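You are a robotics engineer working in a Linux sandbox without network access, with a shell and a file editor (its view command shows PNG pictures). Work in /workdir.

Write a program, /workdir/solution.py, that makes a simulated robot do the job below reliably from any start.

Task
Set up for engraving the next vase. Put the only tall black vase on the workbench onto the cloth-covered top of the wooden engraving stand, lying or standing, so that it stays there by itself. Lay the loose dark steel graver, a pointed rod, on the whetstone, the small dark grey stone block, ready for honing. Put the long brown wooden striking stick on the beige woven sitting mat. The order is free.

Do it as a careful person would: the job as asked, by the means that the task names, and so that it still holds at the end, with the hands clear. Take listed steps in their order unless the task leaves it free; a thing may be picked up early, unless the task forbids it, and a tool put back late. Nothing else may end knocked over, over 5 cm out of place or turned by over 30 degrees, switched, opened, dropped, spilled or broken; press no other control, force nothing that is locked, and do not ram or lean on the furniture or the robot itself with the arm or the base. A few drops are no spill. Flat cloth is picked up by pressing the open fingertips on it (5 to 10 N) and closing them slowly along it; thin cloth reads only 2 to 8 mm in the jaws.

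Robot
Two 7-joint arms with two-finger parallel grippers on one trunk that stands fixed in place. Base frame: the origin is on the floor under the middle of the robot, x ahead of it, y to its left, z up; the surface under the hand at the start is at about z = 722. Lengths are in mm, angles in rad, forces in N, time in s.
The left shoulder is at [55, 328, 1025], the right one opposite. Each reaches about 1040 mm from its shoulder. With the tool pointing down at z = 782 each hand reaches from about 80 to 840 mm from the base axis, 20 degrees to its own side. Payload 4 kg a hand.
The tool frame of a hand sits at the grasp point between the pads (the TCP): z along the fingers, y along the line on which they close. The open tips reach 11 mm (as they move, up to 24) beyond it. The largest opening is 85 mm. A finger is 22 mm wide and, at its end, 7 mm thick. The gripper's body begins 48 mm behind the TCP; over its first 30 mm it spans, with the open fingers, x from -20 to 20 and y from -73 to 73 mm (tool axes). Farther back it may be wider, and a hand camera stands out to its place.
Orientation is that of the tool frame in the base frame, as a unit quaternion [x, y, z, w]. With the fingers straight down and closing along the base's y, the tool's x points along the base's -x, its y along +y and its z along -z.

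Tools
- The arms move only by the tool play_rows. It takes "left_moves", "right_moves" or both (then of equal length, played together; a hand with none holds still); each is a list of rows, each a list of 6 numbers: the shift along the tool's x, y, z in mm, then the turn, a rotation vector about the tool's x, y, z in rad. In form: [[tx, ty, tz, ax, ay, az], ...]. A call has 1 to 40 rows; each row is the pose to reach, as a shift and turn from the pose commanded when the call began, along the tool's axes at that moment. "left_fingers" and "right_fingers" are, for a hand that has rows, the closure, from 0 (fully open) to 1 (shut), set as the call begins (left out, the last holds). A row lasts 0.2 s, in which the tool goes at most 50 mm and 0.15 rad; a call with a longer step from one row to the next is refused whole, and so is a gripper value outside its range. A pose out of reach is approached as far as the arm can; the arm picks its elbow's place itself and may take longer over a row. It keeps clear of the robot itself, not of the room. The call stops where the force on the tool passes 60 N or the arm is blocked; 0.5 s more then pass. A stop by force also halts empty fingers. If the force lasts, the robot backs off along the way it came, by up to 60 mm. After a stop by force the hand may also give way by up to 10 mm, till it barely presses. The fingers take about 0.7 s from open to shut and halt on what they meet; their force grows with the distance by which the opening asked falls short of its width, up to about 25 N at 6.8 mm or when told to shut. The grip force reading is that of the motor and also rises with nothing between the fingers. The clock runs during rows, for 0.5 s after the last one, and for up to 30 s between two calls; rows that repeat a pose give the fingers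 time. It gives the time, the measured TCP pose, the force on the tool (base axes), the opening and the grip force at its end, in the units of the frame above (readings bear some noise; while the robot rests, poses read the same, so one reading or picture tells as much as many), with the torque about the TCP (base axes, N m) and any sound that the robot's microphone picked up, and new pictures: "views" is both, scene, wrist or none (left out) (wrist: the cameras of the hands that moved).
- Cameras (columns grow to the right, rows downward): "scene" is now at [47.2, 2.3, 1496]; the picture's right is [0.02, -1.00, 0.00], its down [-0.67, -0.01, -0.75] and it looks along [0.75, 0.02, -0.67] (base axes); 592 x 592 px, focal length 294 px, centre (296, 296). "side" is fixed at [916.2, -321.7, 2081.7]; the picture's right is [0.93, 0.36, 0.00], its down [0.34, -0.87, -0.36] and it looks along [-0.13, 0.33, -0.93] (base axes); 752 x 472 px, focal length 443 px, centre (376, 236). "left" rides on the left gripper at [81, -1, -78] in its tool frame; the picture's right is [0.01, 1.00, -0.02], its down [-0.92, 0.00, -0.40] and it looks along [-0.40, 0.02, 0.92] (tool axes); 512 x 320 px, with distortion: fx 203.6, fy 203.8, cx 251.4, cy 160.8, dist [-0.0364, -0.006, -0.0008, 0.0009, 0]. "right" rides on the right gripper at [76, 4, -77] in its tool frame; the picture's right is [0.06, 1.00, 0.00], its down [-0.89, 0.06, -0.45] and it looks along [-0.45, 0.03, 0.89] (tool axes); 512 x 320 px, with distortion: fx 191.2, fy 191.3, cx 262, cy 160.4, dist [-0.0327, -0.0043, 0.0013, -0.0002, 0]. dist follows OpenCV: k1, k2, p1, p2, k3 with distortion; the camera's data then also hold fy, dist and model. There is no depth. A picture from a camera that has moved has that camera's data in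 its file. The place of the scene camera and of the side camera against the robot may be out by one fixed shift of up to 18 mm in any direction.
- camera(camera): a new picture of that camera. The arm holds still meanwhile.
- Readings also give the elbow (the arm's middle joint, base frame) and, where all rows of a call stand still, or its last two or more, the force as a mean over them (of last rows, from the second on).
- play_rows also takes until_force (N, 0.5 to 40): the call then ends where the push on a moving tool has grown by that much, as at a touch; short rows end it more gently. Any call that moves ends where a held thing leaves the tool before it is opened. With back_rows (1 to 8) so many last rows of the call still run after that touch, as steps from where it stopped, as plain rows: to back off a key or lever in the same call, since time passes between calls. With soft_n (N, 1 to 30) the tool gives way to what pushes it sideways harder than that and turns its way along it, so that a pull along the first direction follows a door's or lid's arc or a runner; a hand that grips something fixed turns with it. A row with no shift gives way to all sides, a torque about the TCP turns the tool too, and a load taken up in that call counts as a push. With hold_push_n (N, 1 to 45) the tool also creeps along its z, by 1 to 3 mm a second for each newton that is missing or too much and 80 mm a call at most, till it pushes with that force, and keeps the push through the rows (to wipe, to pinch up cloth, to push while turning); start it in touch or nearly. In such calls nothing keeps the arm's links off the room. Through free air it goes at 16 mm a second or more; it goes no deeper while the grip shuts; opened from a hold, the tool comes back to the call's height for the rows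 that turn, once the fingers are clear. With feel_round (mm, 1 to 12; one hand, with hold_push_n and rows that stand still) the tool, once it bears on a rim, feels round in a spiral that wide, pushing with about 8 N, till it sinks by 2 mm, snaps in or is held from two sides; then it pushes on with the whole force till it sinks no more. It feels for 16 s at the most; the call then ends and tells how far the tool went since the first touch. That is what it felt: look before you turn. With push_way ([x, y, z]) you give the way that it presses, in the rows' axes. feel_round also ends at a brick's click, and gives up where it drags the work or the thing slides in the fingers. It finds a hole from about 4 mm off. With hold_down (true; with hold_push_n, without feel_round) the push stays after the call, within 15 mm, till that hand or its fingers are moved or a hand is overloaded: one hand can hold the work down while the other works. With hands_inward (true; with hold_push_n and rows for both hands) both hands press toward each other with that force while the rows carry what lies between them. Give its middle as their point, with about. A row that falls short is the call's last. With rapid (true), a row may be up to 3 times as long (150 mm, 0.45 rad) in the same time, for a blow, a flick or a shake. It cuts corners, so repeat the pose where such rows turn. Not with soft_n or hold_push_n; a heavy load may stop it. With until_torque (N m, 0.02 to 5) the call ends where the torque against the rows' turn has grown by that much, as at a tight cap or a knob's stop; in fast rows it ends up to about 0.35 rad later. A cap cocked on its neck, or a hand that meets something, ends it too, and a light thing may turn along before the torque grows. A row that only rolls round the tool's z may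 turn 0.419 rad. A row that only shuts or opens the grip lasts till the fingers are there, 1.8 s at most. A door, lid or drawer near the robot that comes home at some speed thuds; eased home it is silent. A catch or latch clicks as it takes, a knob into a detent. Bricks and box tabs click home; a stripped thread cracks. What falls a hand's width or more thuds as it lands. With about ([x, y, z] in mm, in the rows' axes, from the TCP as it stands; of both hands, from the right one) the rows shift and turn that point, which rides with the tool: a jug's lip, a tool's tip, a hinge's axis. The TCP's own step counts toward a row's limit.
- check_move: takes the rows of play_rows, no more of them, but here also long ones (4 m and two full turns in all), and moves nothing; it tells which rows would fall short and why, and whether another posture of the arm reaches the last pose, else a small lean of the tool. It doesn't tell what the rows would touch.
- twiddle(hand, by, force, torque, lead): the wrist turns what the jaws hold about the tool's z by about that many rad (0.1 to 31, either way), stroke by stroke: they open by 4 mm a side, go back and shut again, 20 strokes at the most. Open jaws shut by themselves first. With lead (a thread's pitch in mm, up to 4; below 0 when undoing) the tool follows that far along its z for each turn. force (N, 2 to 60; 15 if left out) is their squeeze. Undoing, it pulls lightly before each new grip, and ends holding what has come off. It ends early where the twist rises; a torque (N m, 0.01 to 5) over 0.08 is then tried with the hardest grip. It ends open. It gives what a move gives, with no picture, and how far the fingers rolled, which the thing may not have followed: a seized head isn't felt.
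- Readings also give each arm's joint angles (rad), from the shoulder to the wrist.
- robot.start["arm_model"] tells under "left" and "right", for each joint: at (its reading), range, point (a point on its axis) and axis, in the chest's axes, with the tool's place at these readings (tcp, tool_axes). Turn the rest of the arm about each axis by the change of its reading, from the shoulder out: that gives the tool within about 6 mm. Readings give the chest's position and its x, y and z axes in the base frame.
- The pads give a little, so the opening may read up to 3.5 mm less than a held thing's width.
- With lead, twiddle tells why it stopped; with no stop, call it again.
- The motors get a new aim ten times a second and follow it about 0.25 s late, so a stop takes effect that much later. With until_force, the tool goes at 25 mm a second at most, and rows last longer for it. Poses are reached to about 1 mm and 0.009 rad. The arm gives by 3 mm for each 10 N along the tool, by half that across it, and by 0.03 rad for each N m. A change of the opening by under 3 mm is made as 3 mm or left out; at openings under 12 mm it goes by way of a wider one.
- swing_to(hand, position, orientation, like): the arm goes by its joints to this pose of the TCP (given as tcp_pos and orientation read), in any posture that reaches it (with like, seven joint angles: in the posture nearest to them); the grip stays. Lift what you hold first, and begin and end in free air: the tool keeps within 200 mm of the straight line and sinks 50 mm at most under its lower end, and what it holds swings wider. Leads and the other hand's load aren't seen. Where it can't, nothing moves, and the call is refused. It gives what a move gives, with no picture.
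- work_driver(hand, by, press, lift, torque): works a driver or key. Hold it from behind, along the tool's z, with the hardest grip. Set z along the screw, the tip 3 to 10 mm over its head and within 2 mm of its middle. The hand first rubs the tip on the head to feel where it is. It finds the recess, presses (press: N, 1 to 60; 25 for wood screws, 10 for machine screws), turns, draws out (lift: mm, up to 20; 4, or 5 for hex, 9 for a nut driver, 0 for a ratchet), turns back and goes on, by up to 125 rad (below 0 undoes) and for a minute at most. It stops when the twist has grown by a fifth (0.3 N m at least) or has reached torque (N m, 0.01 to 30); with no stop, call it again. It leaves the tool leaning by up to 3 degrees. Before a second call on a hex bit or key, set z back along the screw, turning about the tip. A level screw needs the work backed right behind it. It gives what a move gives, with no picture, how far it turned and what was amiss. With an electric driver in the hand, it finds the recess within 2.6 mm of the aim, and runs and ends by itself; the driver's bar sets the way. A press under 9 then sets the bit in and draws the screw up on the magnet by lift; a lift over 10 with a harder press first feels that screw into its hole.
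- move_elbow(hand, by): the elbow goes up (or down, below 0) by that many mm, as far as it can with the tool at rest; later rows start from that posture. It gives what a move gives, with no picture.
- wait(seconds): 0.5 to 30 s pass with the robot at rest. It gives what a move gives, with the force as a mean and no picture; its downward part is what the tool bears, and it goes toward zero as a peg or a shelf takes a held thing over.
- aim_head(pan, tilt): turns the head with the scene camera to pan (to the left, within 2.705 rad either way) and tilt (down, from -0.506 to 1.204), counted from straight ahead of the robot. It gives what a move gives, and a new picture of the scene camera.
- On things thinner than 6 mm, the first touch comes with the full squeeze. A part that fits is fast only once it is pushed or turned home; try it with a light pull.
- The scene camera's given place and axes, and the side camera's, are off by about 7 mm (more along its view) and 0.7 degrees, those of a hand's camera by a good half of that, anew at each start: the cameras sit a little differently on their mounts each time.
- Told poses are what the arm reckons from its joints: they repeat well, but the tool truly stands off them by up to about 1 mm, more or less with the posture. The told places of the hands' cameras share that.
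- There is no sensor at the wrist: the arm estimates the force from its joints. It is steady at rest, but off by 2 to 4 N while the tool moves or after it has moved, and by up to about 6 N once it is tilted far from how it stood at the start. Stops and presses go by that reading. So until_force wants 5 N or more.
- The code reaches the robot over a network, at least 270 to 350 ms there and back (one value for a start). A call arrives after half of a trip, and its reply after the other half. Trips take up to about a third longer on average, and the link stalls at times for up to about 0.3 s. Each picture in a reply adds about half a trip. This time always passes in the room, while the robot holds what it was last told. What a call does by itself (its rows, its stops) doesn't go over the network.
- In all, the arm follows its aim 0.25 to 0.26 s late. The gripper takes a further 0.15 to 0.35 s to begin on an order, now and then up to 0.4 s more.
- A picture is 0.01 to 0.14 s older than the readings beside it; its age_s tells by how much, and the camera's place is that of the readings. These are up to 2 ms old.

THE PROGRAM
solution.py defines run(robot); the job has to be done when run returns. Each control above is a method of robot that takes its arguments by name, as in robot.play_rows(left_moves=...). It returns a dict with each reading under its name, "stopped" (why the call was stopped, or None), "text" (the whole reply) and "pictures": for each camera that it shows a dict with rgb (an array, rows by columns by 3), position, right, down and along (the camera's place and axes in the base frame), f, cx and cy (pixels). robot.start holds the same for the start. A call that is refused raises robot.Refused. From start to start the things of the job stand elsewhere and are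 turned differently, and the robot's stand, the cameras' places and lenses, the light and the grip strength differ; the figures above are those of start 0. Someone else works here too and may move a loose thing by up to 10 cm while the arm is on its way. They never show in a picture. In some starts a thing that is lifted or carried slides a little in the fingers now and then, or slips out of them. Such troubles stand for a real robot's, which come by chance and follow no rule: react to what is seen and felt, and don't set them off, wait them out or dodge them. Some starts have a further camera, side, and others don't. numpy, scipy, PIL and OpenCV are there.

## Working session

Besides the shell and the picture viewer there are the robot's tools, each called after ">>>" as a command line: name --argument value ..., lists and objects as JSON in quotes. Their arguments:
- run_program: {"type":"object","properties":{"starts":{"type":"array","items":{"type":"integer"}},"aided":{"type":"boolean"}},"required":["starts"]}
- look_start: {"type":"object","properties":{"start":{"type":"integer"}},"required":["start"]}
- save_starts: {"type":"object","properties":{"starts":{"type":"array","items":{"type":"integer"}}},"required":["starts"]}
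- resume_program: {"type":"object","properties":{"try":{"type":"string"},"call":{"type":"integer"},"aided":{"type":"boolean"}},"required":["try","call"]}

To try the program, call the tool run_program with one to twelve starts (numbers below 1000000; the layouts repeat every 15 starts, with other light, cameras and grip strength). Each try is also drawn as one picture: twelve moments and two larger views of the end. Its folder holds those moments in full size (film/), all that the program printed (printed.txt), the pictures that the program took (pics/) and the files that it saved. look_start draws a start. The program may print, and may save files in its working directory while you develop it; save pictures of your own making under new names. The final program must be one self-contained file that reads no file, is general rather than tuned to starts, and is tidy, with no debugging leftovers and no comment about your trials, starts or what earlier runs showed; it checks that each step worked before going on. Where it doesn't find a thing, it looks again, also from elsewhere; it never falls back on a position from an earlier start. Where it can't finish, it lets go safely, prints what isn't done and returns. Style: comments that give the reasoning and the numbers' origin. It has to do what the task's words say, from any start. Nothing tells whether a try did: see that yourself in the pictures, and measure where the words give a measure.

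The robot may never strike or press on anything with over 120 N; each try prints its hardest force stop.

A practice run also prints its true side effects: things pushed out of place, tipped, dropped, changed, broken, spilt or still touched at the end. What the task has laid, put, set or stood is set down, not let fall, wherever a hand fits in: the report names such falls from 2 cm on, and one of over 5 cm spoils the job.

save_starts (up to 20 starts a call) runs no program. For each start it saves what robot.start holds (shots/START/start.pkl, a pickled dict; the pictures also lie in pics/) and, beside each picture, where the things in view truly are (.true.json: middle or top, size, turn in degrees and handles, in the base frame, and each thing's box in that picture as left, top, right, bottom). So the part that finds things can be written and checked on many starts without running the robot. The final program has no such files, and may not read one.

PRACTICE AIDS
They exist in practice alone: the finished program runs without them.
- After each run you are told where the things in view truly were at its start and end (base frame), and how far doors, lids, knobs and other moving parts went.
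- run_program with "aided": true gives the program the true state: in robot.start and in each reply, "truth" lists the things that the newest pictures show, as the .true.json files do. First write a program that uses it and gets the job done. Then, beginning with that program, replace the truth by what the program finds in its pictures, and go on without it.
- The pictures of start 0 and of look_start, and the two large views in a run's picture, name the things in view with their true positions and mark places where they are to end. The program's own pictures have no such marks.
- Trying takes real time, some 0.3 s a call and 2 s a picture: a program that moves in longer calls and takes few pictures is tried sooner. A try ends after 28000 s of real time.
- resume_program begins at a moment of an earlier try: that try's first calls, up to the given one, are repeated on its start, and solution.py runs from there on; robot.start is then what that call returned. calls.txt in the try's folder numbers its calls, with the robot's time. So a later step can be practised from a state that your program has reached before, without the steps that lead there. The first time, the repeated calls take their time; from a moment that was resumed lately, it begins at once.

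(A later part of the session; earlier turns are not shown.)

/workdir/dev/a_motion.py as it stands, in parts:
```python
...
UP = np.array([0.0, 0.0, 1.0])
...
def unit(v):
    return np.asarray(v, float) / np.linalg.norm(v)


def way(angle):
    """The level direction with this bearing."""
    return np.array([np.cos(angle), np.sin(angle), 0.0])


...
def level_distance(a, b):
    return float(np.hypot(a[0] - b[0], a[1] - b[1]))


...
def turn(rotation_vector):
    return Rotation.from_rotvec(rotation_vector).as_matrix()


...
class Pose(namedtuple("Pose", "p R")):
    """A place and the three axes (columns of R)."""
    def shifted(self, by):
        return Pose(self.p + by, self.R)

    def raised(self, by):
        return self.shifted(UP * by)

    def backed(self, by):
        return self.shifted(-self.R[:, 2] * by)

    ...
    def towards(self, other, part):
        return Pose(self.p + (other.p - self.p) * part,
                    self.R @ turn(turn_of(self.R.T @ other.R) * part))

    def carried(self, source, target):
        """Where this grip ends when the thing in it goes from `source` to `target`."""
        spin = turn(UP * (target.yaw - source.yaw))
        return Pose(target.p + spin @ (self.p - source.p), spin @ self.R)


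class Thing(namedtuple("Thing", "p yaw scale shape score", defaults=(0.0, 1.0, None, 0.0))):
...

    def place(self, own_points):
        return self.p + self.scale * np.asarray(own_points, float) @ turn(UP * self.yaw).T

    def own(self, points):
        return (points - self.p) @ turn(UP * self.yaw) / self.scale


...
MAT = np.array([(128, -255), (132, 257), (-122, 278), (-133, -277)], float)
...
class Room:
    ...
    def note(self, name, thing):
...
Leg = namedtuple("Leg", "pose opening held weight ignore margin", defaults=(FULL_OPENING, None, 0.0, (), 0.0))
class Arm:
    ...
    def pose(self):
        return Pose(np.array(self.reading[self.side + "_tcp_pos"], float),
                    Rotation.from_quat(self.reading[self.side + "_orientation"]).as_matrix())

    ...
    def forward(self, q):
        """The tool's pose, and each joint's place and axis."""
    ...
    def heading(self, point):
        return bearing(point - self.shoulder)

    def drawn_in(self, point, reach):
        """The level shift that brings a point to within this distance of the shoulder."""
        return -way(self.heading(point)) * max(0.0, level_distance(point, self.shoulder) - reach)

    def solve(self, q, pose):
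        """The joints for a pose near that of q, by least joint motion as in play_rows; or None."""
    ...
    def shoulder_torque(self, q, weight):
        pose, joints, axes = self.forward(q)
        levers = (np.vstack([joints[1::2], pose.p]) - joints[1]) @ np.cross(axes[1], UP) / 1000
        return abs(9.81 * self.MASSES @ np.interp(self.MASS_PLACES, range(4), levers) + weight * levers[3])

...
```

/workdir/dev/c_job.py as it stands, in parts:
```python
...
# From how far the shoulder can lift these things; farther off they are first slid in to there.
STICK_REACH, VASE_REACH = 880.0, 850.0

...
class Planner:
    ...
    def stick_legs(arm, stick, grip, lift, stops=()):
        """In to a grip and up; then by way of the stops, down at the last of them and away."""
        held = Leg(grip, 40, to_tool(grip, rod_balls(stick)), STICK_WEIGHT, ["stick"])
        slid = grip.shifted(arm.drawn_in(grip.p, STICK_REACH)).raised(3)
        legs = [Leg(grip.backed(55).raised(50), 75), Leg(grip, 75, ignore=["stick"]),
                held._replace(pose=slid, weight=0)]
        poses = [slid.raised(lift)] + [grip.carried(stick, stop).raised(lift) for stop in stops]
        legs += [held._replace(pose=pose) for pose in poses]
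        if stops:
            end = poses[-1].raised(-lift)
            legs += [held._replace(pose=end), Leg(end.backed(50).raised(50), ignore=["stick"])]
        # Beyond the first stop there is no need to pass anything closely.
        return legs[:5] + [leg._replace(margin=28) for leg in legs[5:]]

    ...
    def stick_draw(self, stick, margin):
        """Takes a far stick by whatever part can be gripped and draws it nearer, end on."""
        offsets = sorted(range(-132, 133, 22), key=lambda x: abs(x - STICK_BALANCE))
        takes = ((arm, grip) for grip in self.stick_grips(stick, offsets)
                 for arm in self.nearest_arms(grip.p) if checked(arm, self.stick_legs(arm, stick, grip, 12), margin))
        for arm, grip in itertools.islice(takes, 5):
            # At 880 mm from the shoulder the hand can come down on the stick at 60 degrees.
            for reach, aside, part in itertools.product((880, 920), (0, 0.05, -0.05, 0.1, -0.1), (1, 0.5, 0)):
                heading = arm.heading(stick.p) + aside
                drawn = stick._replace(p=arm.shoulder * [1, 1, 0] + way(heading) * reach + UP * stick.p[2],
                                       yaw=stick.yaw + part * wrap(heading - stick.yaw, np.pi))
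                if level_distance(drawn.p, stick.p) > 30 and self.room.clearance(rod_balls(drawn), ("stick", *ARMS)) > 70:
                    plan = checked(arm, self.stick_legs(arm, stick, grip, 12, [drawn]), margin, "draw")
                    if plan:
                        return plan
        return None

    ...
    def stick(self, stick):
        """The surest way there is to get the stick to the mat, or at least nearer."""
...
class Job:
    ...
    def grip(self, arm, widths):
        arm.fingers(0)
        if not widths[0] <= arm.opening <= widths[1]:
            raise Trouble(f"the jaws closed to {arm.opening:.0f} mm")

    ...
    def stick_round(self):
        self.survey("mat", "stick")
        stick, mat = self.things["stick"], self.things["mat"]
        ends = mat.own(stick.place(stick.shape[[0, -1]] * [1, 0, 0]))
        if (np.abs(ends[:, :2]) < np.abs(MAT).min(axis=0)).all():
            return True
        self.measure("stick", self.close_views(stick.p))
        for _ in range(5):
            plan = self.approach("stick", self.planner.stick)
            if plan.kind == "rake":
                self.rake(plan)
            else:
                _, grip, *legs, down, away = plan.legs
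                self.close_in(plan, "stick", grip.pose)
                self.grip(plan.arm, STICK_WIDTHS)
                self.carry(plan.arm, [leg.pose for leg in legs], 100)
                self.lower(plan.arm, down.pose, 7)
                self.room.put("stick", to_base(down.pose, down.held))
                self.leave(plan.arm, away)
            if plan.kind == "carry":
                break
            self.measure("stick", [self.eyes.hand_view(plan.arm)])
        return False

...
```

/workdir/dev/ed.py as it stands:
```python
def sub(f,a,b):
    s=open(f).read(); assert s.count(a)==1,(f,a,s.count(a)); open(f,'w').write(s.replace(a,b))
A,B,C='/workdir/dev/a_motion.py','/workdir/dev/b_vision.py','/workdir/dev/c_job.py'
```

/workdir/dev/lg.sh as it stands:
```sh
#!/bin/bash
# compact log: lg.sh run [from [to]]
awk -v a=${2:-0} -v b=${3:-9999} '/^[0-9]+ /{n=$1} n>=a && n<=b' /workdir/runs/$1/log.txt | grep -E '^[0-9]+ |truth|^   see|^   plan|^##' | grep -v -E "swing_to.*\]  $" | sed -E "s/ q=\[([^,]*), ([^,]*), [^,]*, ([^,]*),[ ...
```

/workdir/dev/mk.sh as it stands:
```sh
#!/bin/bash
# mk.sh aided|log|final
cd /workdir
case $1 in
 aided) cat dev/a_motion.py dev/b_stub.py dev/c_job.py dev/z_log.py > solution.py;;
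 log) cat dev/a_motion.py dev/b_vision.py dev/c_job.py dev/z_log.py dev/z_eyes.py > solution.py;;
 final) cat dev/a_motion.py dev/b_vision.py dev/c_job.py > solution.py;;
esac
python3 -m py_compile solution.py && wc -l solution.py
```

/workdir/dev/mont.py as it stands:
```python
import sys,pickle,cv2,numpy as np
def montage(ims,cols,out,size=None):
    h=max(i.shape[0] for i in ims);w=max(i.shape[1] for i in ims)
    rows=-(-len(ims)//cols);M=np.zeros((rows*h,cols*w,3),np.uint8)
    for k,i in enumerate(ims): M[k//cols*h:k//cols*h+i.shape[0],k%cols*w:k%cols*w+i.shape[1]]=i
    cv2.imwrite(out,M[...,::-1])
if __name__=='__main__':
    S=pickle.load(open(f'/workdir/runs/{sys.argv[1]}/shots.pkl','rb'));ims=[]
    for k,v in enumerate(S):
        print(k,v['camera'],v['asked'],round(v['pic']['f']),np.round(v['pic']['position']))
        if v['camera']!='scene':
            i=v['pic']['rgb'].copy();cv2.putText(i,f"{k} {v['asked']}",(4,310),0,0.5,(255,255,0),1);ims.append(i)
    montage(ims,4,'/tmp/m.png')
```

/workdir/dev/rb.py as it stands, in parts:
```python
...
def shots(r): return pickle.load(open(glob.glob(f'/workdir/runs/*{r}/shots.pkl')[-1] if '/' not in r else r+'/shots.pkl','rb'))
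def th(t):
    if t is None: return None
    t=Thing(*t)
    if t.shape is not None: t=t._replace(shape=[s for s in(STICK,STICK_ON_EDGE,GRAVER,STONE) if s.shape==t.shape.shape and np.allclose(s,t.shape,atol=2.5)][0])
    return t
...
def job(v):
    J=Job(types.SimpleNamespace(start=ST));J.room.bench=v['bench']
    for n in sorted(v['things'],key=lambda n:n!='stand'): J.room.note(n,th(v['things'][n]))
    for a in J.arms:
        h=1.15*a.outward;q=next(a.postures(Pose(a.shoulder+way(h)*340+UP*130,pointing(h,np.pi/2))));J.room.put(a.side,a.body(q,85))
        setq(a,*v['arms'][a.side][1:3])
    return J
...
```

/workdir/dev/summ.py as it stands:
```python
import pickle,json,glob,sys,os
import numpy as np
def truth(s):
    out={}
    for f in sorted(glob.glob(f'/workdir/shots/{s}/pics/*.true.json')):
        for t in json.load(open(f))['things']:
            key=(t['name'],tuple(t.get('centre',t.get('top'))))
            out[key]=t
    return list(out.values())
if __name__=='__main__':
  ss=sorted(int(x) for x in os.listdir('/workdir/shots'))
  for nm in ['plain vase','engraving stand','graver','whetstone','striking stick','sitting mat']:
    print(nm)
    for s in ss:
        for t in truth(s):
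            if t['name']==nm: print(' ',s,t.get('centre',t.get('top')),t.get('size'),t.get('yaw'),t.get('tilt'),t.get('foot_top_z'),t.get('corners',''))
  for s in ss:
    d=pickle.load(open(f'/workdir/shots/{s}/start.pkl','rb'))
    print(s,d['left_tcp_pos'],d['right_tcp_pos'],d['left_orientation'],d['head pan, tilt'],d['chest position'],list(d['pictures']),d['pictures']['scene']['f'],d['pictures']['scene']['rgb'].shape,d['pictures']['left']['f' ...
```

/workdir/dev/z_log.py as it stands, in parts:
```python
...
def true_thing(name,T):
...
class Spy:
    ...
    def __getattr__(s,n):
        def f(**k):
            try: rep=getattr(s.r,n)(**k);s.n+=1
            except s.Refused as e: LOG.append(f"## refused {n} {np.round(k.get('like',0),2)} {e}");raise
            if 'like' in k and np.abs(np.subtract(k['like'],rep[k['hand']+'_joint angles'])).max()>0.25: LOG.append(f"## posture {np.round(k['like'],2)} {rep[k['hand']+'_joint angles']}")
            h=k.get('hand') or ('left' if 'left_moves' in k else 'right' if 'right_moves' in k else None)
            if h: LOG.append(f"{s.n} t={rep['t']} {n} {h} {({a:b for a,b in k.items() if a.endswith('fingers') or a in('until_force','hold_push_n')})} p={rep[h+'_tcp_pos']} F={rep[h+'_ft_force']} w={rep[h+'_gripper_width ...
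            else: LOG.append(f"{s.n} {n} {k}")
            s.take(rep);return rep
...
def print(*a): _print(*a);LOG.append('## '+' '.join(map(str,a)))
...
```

```bash
cd /workdir && grep -h -E "^## (refused|posture)" runs/015_*/log.txt | head; dev/lg.sh 015_start52 | grep -v -E "wait|cam " | sed -n '/plan vase/,$p' | cut -c1-130 | head -100
```

```text
## refused swing_to [ 0.88  0.41  0.2   2.33 -0.8  -1.5   0.23] it found no way there; nothing moved
## posture [-0.45  0.02 -0.04  1.82 -0.01  1.02  0.01] [-0.126, 0.005, 0.291, 1.829, -0.009, 1.021, 0.017]
## posture [-0.34  0.02  0.07  1.85 -0.01  0.99  0.02] [-0.62, 0.024, -0.216, 1.841, 0.0, 0.991, 0.003]
## posture [-0.45  0.02 -0.04  1.85 -0.01  0.99  0.01] [-0.127, 0.009, 0.288, 1.859, -0.021, 0.988, 0.03]
## posture [ 0.17 -0.    0.    2.23 -0.01  0.35  0.01] [-0.326, 0.01, -0.489, 2.211, -0.002, 0.349, 0.009]
## posture [-0.41  0.02  0.07  1.81 -0.01  1.02  0.02] [-0.653, 0.028, -0.183, 1.805, 0.0, 1.023, 0.009]
## posture [ 0.22 -0.01  0.    2.17 -0.01  0.41  0.01] [-0.281, -0.002, -0.496, 2.164, -0.016, 0.405, 0.023]
## posture [-0.59  0.01 -0.04  1.84 -0.01  1.01  0.01] [-0.316, 0.0, 0.232, 1.847, -0.009, 1.009, 0.014]
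## refused swing_to [ 0.74  0.37  0.2   2.33 -0.84 -1.51  0.22] it found no way there; nothing moved
## posture [ 0.3   0.    0.    2.17 -0.01  0.39  0.01] [-0.237, 0.023, -0.55, 2.157, 0.045, 0.398, -0.038]
   plan vase ('right' 'carry' [-307.0 -264.0 353.0])
   see #7 right vase 150 p=[904 -224 728] yaw=0 k=1.00 s=0.73/0.42
   plan vase ('right' 'carry' [-307.0 -264.0 353.0])
44 t=102.1 right {uf8} p=[819.6 -234.7 1077.4] F=[0.8 -1.5 4.2] w=85.1 el=1.798  
   see #8 right vase 10 p=[902 -223 728] yaw=0 k=1.00 s=0.68/0.25
   see #8 right vase 150 p=[902 -223 728] yaw=0 k=1.00 s=0.68/0.83
47 t=106.5 right {uf8} p=[857.5 -227.9 1077.2] F=[2.7 -0.8 4.0] w=85.1 el=1.656  
   see #9 right vase 10 p=[905 -224 728] yaw=0 k=1.00 s=0.56/0.25
   see #9 right vase 150 p=[905 -224 728] yaw=0 k=1.00 s=0.56/0.71
50 t=111.0 right {uf8} p=[900.0 -224.8 1077.0] F=[3.3 -0.3 4.5] w=85.1 el=1.491  
51 t=113.5 right f1.0 p=[899.9 -224.9 1077.2] F=[2.9 -0.3 4.5] w=44.6 el=1.491  
52 t=114.7 right p=[900.0 -224.9 1082.0] F=[3.0 -1.4 -4.9] w=44.6 el=1.489  
53 t=116.2 right p=[899.0 -225.0 1094.9] F=[3.4 -2.1 -7.2] w=44.6 el=1.487  
55 t=119.9 right p=[897.3 -224.4 1142.1] F=[2.4 -1.5 -6.1] w=44.6 el=1.459  
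56 t=124.9 right p=[708.0 39.2 1139.1] F=[3.1 -3.0 -5.7] w=44.6 el=1.826  
57 t=126.2 right p=[706.5 39.0 1120.0] F=[2.2 -3.5 -4.6] w=44.6 el=1.845  
58 t=130.7 right {uf9} p=[707.4 38.2 1078.7] F=[3.2 -2.6 -0.4] w=44.6 el=1.869 TOUCH r18
59 t=132.9 right f0.39 p=[707.4 38.2 1078.7] F=[1.7 -3.7 2.3] w=51.5 el=1.868  
60 t=134.5 right f0.0 p=[707.4 38.2 1078.6] F=[1.6 -3.7 2.3] w=85.1 el=1.868  
61 t=138.0 right p=[601.9 -21.0 1080.9] F=[3.4 -1.6 3.4] w=85.1 el=2.264  
   see #10 scene vase all p=[710 42 728] yaw=0 k=1.00 s=0.85/0.55
   see #11 scene stand 10 p=[971 320 728] yaw=5 k=1.00 s=0.96/0.25
   see #11 scene stand 150 p=[971 320 728] yaw=5 k=1.00 s=0.95/1.11
   plan vase ('left' 'carry' [-104.0 50.0 682.0])
   see #12 left vase 150 p=[716 38 728] yaw=0 k=1.00 s=0.73/0.42
   plan vase ('left' 'carry' [-104.0 50.0 682.0])
77 t=173.8 left {uf8} p=[638.6 72.3 1077.3] F=[-6.2 -1.1 -3.5] w=85.1 el=2.258  
   see #13 left vase 10 p=[712 39 728] yaw=0 k=1.00 s=0.72/0.25
   see #13 left vase 150 p=[712 39 728] yaw=0 k=1.00 s=0.72/0.87
80 t=178.1 left {uf8} p=[671.8 57.5 1077.6] F=[-6.8 -1.1 -2.4] w=85.1 el=2.143  
   see #14 left vase 10 p=[713 39 728] yaw=0 k=1.00 s=0.63/0.25
   see #14 left vase 150 p=[713 39 728] yaw=0 k=1.00 s=0.63/0.78
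83 t=182.6 left {uf8} p=[708.6 41.1 1076.9] F=[-7.5 -1.2 -2.6] w=85.1 el=2.009  
84 t=185.2 left f1.0 p=[708.3 41.2 1077.3] F=[-6.9 -1.9 -2.7] w=43.9 el=2.011  
85 t=186.6 left p=[708.2 41.5 1081.8] F=[-6.2 -1.9 -11.2] w=43.9 el=2.009  
86 t=188.8 left p=[711.1 38.2 1095.8] F=[-5.4 -1.4 -12.0] w=43.9 el=1.991  
88 t=195.1 left p=[711.0 39.8 1469.2] F=[-5.3 -1.2 -12.0] w=43.6 el=1.253  
89 t=201.1 left p=[878.7 371.7 1469.8] F=[-6.6 -1.7 -9.8] w=43.6 el=0.925  
90 t=202.5 left p=[880.3 371.2 1448.9] F=[-6.4 -1.4 -7.9] w=43.6 el=0.997  
   see #15 scene stand 10 p=[969 323 728] yaw=6 k=1.00 s=0.79/0.25
   see #15 scene stand 150 p=[970 323 728] yaw=6 k=1.00 s=0.79/0.94
92 t=208.0 left {uf9} p=[879.0 369.8 1406.8] F=[-8.3 -1.1 -2.9] w=43.6 el=1.147 TOUCH r18
93 t=210.6 left f0.40 p=[880.1 370.1 1404.3] F=[-7.2 -0.8 -0.4] w=50.8 el=1.148  
94 t=212.2 left f0.0 p=[880.0 370.0 1404.5] F=[-7.2 -0.8 -0.3] w=84.8 el=1.148  
95 t=215.5 left p=[761.6 364.7 1398.8] F=[-6.5 -0.7 -1.0] w=84.8 el=1.578  
   see #16 scene vase all p=[891 361 1059] yaw=0 k=1.00 s=0.81/0.55
   see #17 scene mat all p=[640 216 728] yaw=6 k=1.00 s=0.84/0.55
   see #17 scene stick all p=[971 -21 728] yaw=-138 k=1.00 s=0.90/0.55
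   see #18 right stick 150 p=[976 -16 728] yaw=-138 k=1.02 s=0.86/0.42
   plan stick ('right' 'carry' [78.0 -38.0 34.0])
108 t=246.5 right f0.11 p=[945.7 -31.3 837.6] F=[0.8 -0.9 2.4] w=75.2 el=0.798  
   see #19 right stick 150 p=[976 -16 728] yaw=-138 k=1.03 s=0.83/0.42
   plan stick ('right' 'carry' [77.0 -38.0 34.0])
111 t=257.5 right {uf8} p=[986.2 -6.6 763.6] F=[-2.7 -0.8 6.2] w=75.2 el=0.239  
   see #20 right stick 10 p=[977 -15 728] yaw=-138 k=1.03 s=0.75/0.25
   see #20 right stick 150 p=[977 -15 728] yaw=-138 k=1.03 s=0.75/0.90
114 t=262.1 right f1.0 p=[985.6 -5.3 764.2] F=[-1.8 1.1 7.9] w=44.9 el=0.239  
115 t=270.0 right p=[894.4 -39.7 763.4] F=[5.8 0.5 9.9] w=44.9 el=1.063  
116 t=272.1 right p=[887.0 -42.4 815.9] F=[0.7 0.3 -1.3] w=44.9 el=1.169  
118 t=275.2 right p=[891.0 -39.4 823.1] F=[0.2 0.0 -1.5] w=44.9 el=1.124  
119 t=278.4 right p=[667.2 -35.3 818.7] F=[0.2 -0.8 -2.3] w=44.9 el=1.765  
120 t=282.3 right p=[619.2 229.6 823.6] F=[2.1 -0.2 -4.3] w=44.9 el=1.194  
121 t=287.5 right {uf7} p=[618.5 228.4 767.6] F=[2.6 0.8 -1.6] w=44.9 el=1.157 TOUCH r22
122 t=288.9 right f0.38 p=[618.6 228.5 767.9] F=[1.0 0.4 0.3] w=52.1 el=1.155  
123 t=290.6 right f0.0 p=[618.5 228.4 767.9] F=[1.1 0.3 0.9] w=84.8 el=1.155  
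124 t=293.4 right p=[615.0 186.4 838.0] F=[2.3 0.6 -0.3] w=84.8 el=1.3  
   see #21 scene mat all p=[640 217 728] yaw=6 k=1.00 s=0.84/0.55
   see #21 scene stick all p=[621 216 728] yaw=-90 k=1.01 s=0.89/0.55
   see #22 scene stone all p=[699 -248 728] yaw=6 k=1.00 s=0.94/0.55
   see #23 right stone 150 p=[707 -247 728] yaw=-174 k=1.00 s=0.87/0.42
   see #24 scene graver all p=[382 64 728] yaw=-123 k=0.99 s=0.77/0.55
146 t=347.0 right f0.47 p=[387.4 73.2 822.9] F=[0.4 1.1 0.8] w=44.9 el=1.546  
   see #25 right graver 150 p=[384 60 728] yaw=-125 k=1.01 s=0.82/0.42
150 t=353.5 right {uf8} p=[390.3 68.6 767.3] F=[0.1 0.5 -0.3] w=44.9 el=1.592  
   see #26 right graver 10 p=[385 61 728] yaw=-125 k=1.01 s=0.67/0.25
   see #26 right graver 150 p=[385 61 728] yaw=-125 k=1.01 s=0.67/0.82
153 t=359.0 right {uf6} p=[391.0 69.0 749.0] F=[-0.1 0.2 0.0] w=44.9 el=1.595 TOUCH r13
154 t=360.2 right p=[390.8 68.8 751.2] F=[1.2 1.2 -2.0] w=44.9 el=1.595  
155 t=361.9 right f1.0 p=[390.7 68.7 751.7] F=[0.8 0.9 -0.5] w=10.9 el=1.595  
156 t=363.5 right p=[390.5 69.9 830.7] F=[-0.7 1.5 -1.9] w=10.9 el=1.545  
157 t=368.2 right p=[706.6 -247.3 830.2] F=[0.4 0.3 -1.6] w=10.9 el=0.915  
   see #27 right stone 150 p=[706 -247 728] yaw=-174 k=1.03 s=0.70/0.42
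160 t=371.3 right p=[706.6 -247.1 831.1] F=[0.8 0.6 -1.8] w=10.9 el=0.915  
161 t=372.8 right p=[706.7 -247.4 785.7] F=[-0.8 -0.5 -2.2] w=10.9 el=0.955  
162 t=375.1 right {uf5} p=[707.2 -247.2 770.2] F=[0.4 1.3 -0.9] w=10.9 el=0.967 TOUCH r7
   see #28 right stone 10 p=[708 -247 728] yaw=-174 k=1.03 s=0.62/0.25
   see #28 right stone 150 p=[704 -247 728] yaw=5 k=1.02 s=0.64/0.77
165 t=378.7 right f0.78 p=[705.9 -247.1 770.2] F=[0.6 1.3 -1.2] w=17.5 el=0.967  
166 t=380.2 right f0.58 p=[705.9 -247.1 770.1] F=[0.6 1.2 -1.2] w=35.6 el=0.967  
167 t=383.0 right p=[707.4 -247.5 850.9] F=[-1.6 2.0 -0.7] w=35.6 el=0.885  
   see #29 scene stone all p=[699 -247 728] yaw=6 k=1.00 s=0.91/0.55
175 t=403.3 right f0.0 p=[563.7 -309.2 827.6] F=[0.2 -0.5 2.5] w=85.1 el=2.327  
   see #30 right stone 150 p=[707 -247 728] yaw=-174 k=1.01 s=0.84/0.42
   see #30 right graver 30 p=[703 -246 746] yaw=-174 k=0.97 s=0.75/0.42
   see #31 scene vase all p=[892 361 1059] yaw=0 k=1.00 s=0.82/0.55
   see #32 scene mat all p=[641 216 728] yaw=6 k=1.00 s=0.84/0.55
   see #32 scene stick all p=[620 216 728] yaw=-90 k=1.01 s=0.89/0.55
   see #33 scene stone all p=[702 -247 728] yaw=6 k=1.00 s=0.91/0.55
   see #34 right stone 150 p=[707 -247 728] yaw=7 k=1.01 s=0.84/0.42
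   see #34 right graver 30 p=[699 -247 746] yaw=-174 k=1.00 s=0.75/0.42
```

View /workdir/runs/015_start52/film.png

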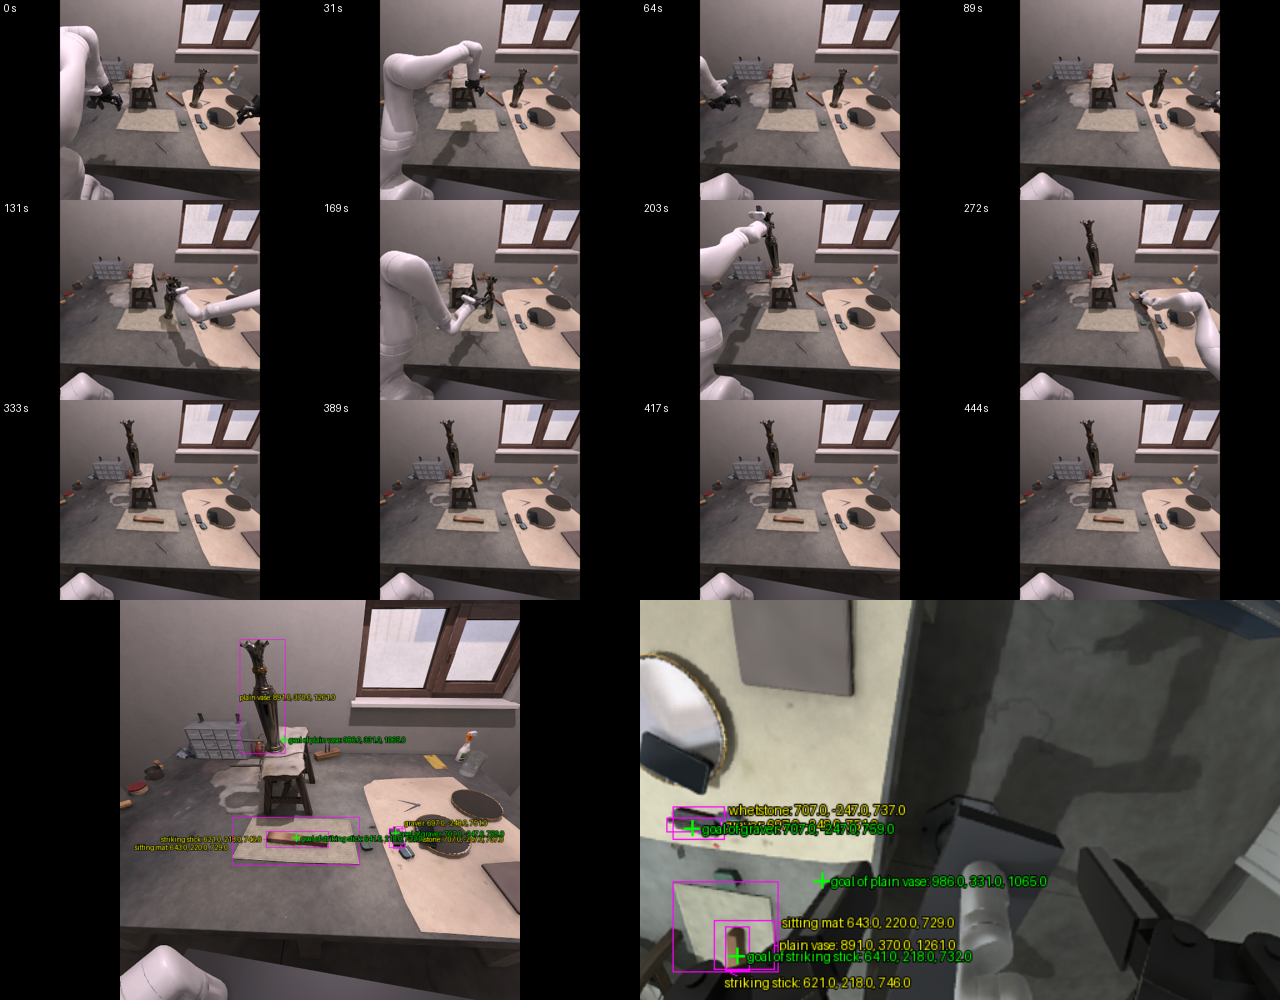

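```bash
cd /workdir/dev && cat > t9.py <<'E'
from rb import *
from summ import truth
exec(open('z_log.py').read().split('class Spy')[0])
import collections
D=collections.defaultdict(list)
for s in range(15):
    T={('stand top' if 'top' in t else t['name']):t for t in truth(s)};m=true_thing('mat',T)
    for t in truth(s):
        p=m.own(np.array(t.get('centre',t.get('top'))))
        D[t['name']].append([*p.round()[:2],*(t.get('size') or [0,0,0])])
for k,v in D.items(): v=np.array(v);print(k,len(v),v.min(0),v.max(0))
S=shots('015_start52');J=job(S[19]);J.room.note('stick',th(S[19]['finds'][0][-1]));p=J.planner.stick(J.things['stick']);a=p.arm;g=p.legs[1].pose
q=p.posture
for x in np.linspace(0,1,8): q=a.solve(q,p.legs[0].pose.towards(g,x))
for d in range(0,130,10):
    q=a.solve(q,g.shifted(-way(a.heading(g.p))*d));print(d,round(level_distance(a.forward(q)[0].p,a.shoulder)),'%.2f %.2f'%(a.shoulder_torque(q,0),a.shoulder_torque(q,2.3)),q)
E
timeout 200 python3 t9.py; K=1.5 C=2 python3 rb.py 015_start52:18,23
```

```text
plain vase 15 [ 207. -471.   98.   96.  404.] [ 210. -469.   98.   96.  404.]
engraving stand 15 [352.  73. 150. 320.] [353.  74. 150. 320.]
graver 15 [-373. -405.  125.   11.   11.] [-122.  -79.  125.   11.   11.]
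whetstone 15 [-161. -504.   89.   45.   17.] [  88. -411.  104.   52.   19.]
striking stick 15 [ 274. -270.  255.   41.   30.] [ 507. -162.  290.   47.   35.]
sitting mat 15 [0. 0. 0. 0. 0.] [0. 0. 0. 0. 0.]
earphone case lid 8 [ -69. -512.    0.    0.    0.] [  17. -341.    0.    0.    0.]
earphone case 9 [ -77. -485.   48.   32.   20.] [  28. -320.   56.   38.   24.]
mobile phone 2 [  22. -613.  148.   71.    9.] [  24. -613.  170.   73.    9.]
felt pad 1 [-209. -886.    0.    0.    0.] [-209. -886.    0.    0.    0.]
0 981 31.96 34.22 [ 0.3   1.62  0.36  0.23 -1.16  0.41  1.05]
10 971 31.68 33.92 [ 0.3   1.55  0.23  0.4  -1.26  0.35  1.29]
20 961 31.37 33.58 [ 0.28  1.5   0.12  0.52 -1.33  0.3   1.49]
30 951 31.04 33.22 [ 0.26  1.46  0.01  0.62 -1.4   0.25  1.67]
40 941 30.68 32.83 [ 0.22  1.43 -0.11  0.7  -1.48  0.2   1.87]
50 931 30.27 32.38 [ 0.18  1.42 -0.24  0.77 -1.61  0.15  2.13]
60 921 29.88 31.96 [ 0.15  1.4  -0.3   0.84 -1.89  0.13  2.47]
70 911 29.61 31.68 [ 0.18  1.36 -0.2   0.91 -2.08  0.2   2.57]
80 901 29.32 31.37 [ 0.2   1.33 -0.13  0.97 -2.19  0.25  2.62]
90 891 29.01 31.04 [ 0.22  1.31 -0.08  1.03 -2.27  0.29  2.66]
100 881 28.69 30.70 [ 0.23  1.29 -0.04  1.08 -2.33  0.33  2.69]
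110 871 28.36 30.36 [ 0.24  1.27 -0.01  1.13 -2.38  0.37  2.72]
120 861 28.04 30.01 [ 0.25  1.25  0.02  1.19 -2.43  0.41  2.75]
```

View /tmp/m.png

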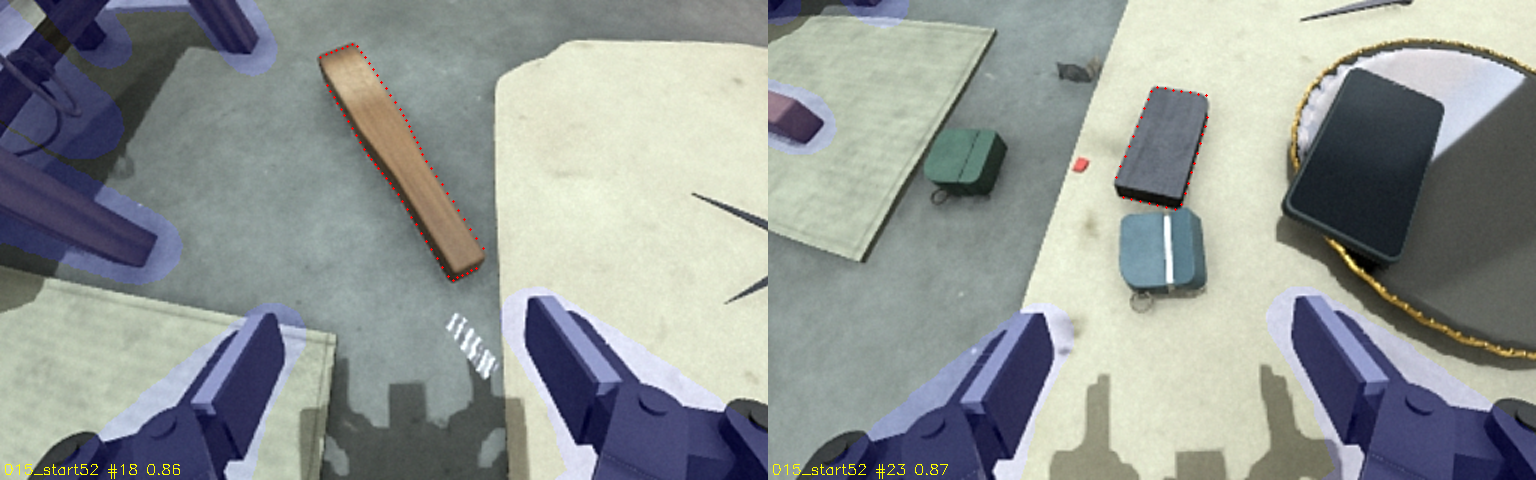

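```bash
cd /workdir/dev && python3 - <<'E'
from ed import *
sub(C,'''        slid = grip.shifted(arm.drawn_in(grip.p, STICK_REACH)).raised(3)
        legs = [Leg(grip.backed(55).raised(50), 75), Leg(grip, 75, ignore=["stick"]),
                held._replace(pose=slid, weight=0)]
        poses = [slid.raised(lift)] + [grip.carried(stick, stop).raised(lift) for stop in stops]
''','''        # While it slides only its far end trails; the near one is tipped up by 20 mm, over mat and scraps.
        slide = arm.drawn_in(grip.p, STICK_REACH)
        near, far = sorted(stick.ends(), key=lambda end: level_distance(end, arm.shoulder))
        tip = turn(unit(np.cross(near - far, UP)) * min(0.075, 0.002 * np.linalg.norm(slide)))
        tipped = Pose(far + tip @ (grip.p - far), tip @ grip.R).raised(2)
        legs = [Leg(grip.backed(55).raised(50), 75), Leg(grip, 75, ignore=["stick"])]
        legs += [held._replace(pose=tipped.shifted(slide * part), weight=0) for part in (0.25, 1)]
        poses = [grip.shifted(slide).raised(lift)] + [grip.carried(stick, stop).raised(lift) for stop in stops]
''')
sub(C,'legs[:5] + [leg._replace(margin=28) for leg in legs[5:]]','legs[:6] + [leg._replace(margin=28) for leg in legs[6:]]')
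sub(C,'STICK_REACH, VASE_REACH = 880.0, 850.0','STICK_REACH, VASE_REACH = 895.0, 850.0')
sub(C,'stick, grip, 12), margin','stick, grip, 18), margin')
sub(C,'stick, grip, 12, [drawn]','stick, grip, 18, [drawn]')
sub(C,'''        ends = mat.own(stick.place(stick.shape[[0, -1]] * [1, 0, 0]))
        if (np.abs(ends[:, :2]) < np.abs(MAT).min(axis=0)).all():''','''        if (np.abs(mat.own(stick.ends())[:, :2]) < np.abs(MAT).min(axis=0)).all():''')
sub(A,'''    def place(self, own_points):''','''    def ends(self):
        return self.place(self.shape[[0, -1]] * [1, 0, 0])

    def place(self, own_points):''')
sub('/workdir/dev/z_log.py',"np.abs(np.subtract(k['like'],rep[k['hand']+'_joint angles'])).max()>0.25","np.abs(np.subtract(k['like'],rep[k['hand']+'_joint angles'])).max()>0.25 and min(abs(k['like'][1]),abs(k['like'][5]))>0.1")
E
cd ..; dev/mk.sh log; OMP_NUM_THREADS=1 timeout 400 python3 dev/fake.py | cut -d'|' -f2
```

```text
1505 solution.py
 stick: left rake pitch 29 end [879.  12. 773.] route 2 4.4s 
 stick: right rake pitch 45 end [ 893. -137.  785.] route 1 0.4s 
 stick: left draw pitch 36 end [775. -17. 746.] route 2 3.0s 
 stick: right carry pitch 36 end [601.  87. 763.] route 1 0.2s 
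 stick: right rake pitch 29 end [ 843. -197.  765.] route 1 0.3s 
 stick: right carry pitch 36 end [ 614. -170.  754.] route 1 0.1s 
 stick: right draw pitch 31 end [754. -62. 739.] route 1 0.2s 
 stick: right carry pitch 31 end [624. 212. 762.] route 1 0.1s 
 stick: left carry pitch 36 end [606. 289. 757.] route 2 1.8s 
 stick: left rake pitch 36 end [917. 273. 784.] route 2 1.5s 
 stick: right draw pitch 21 end [749.  27. 738.] route 1 0.2s 
 stick: right rake pitch 36 end [ 842. -139.  774.] route 1 0.3s 
 stick: right rake pitch 45 end [ 859. -400.  772.] route 1 0.3s 
 stick: left carry pitch 50 end [592. 252. 759.] route 2 1.9s 
 stick: right rake pitch 17 end [ 995. -131.  777.] route 1 1.5s 
```

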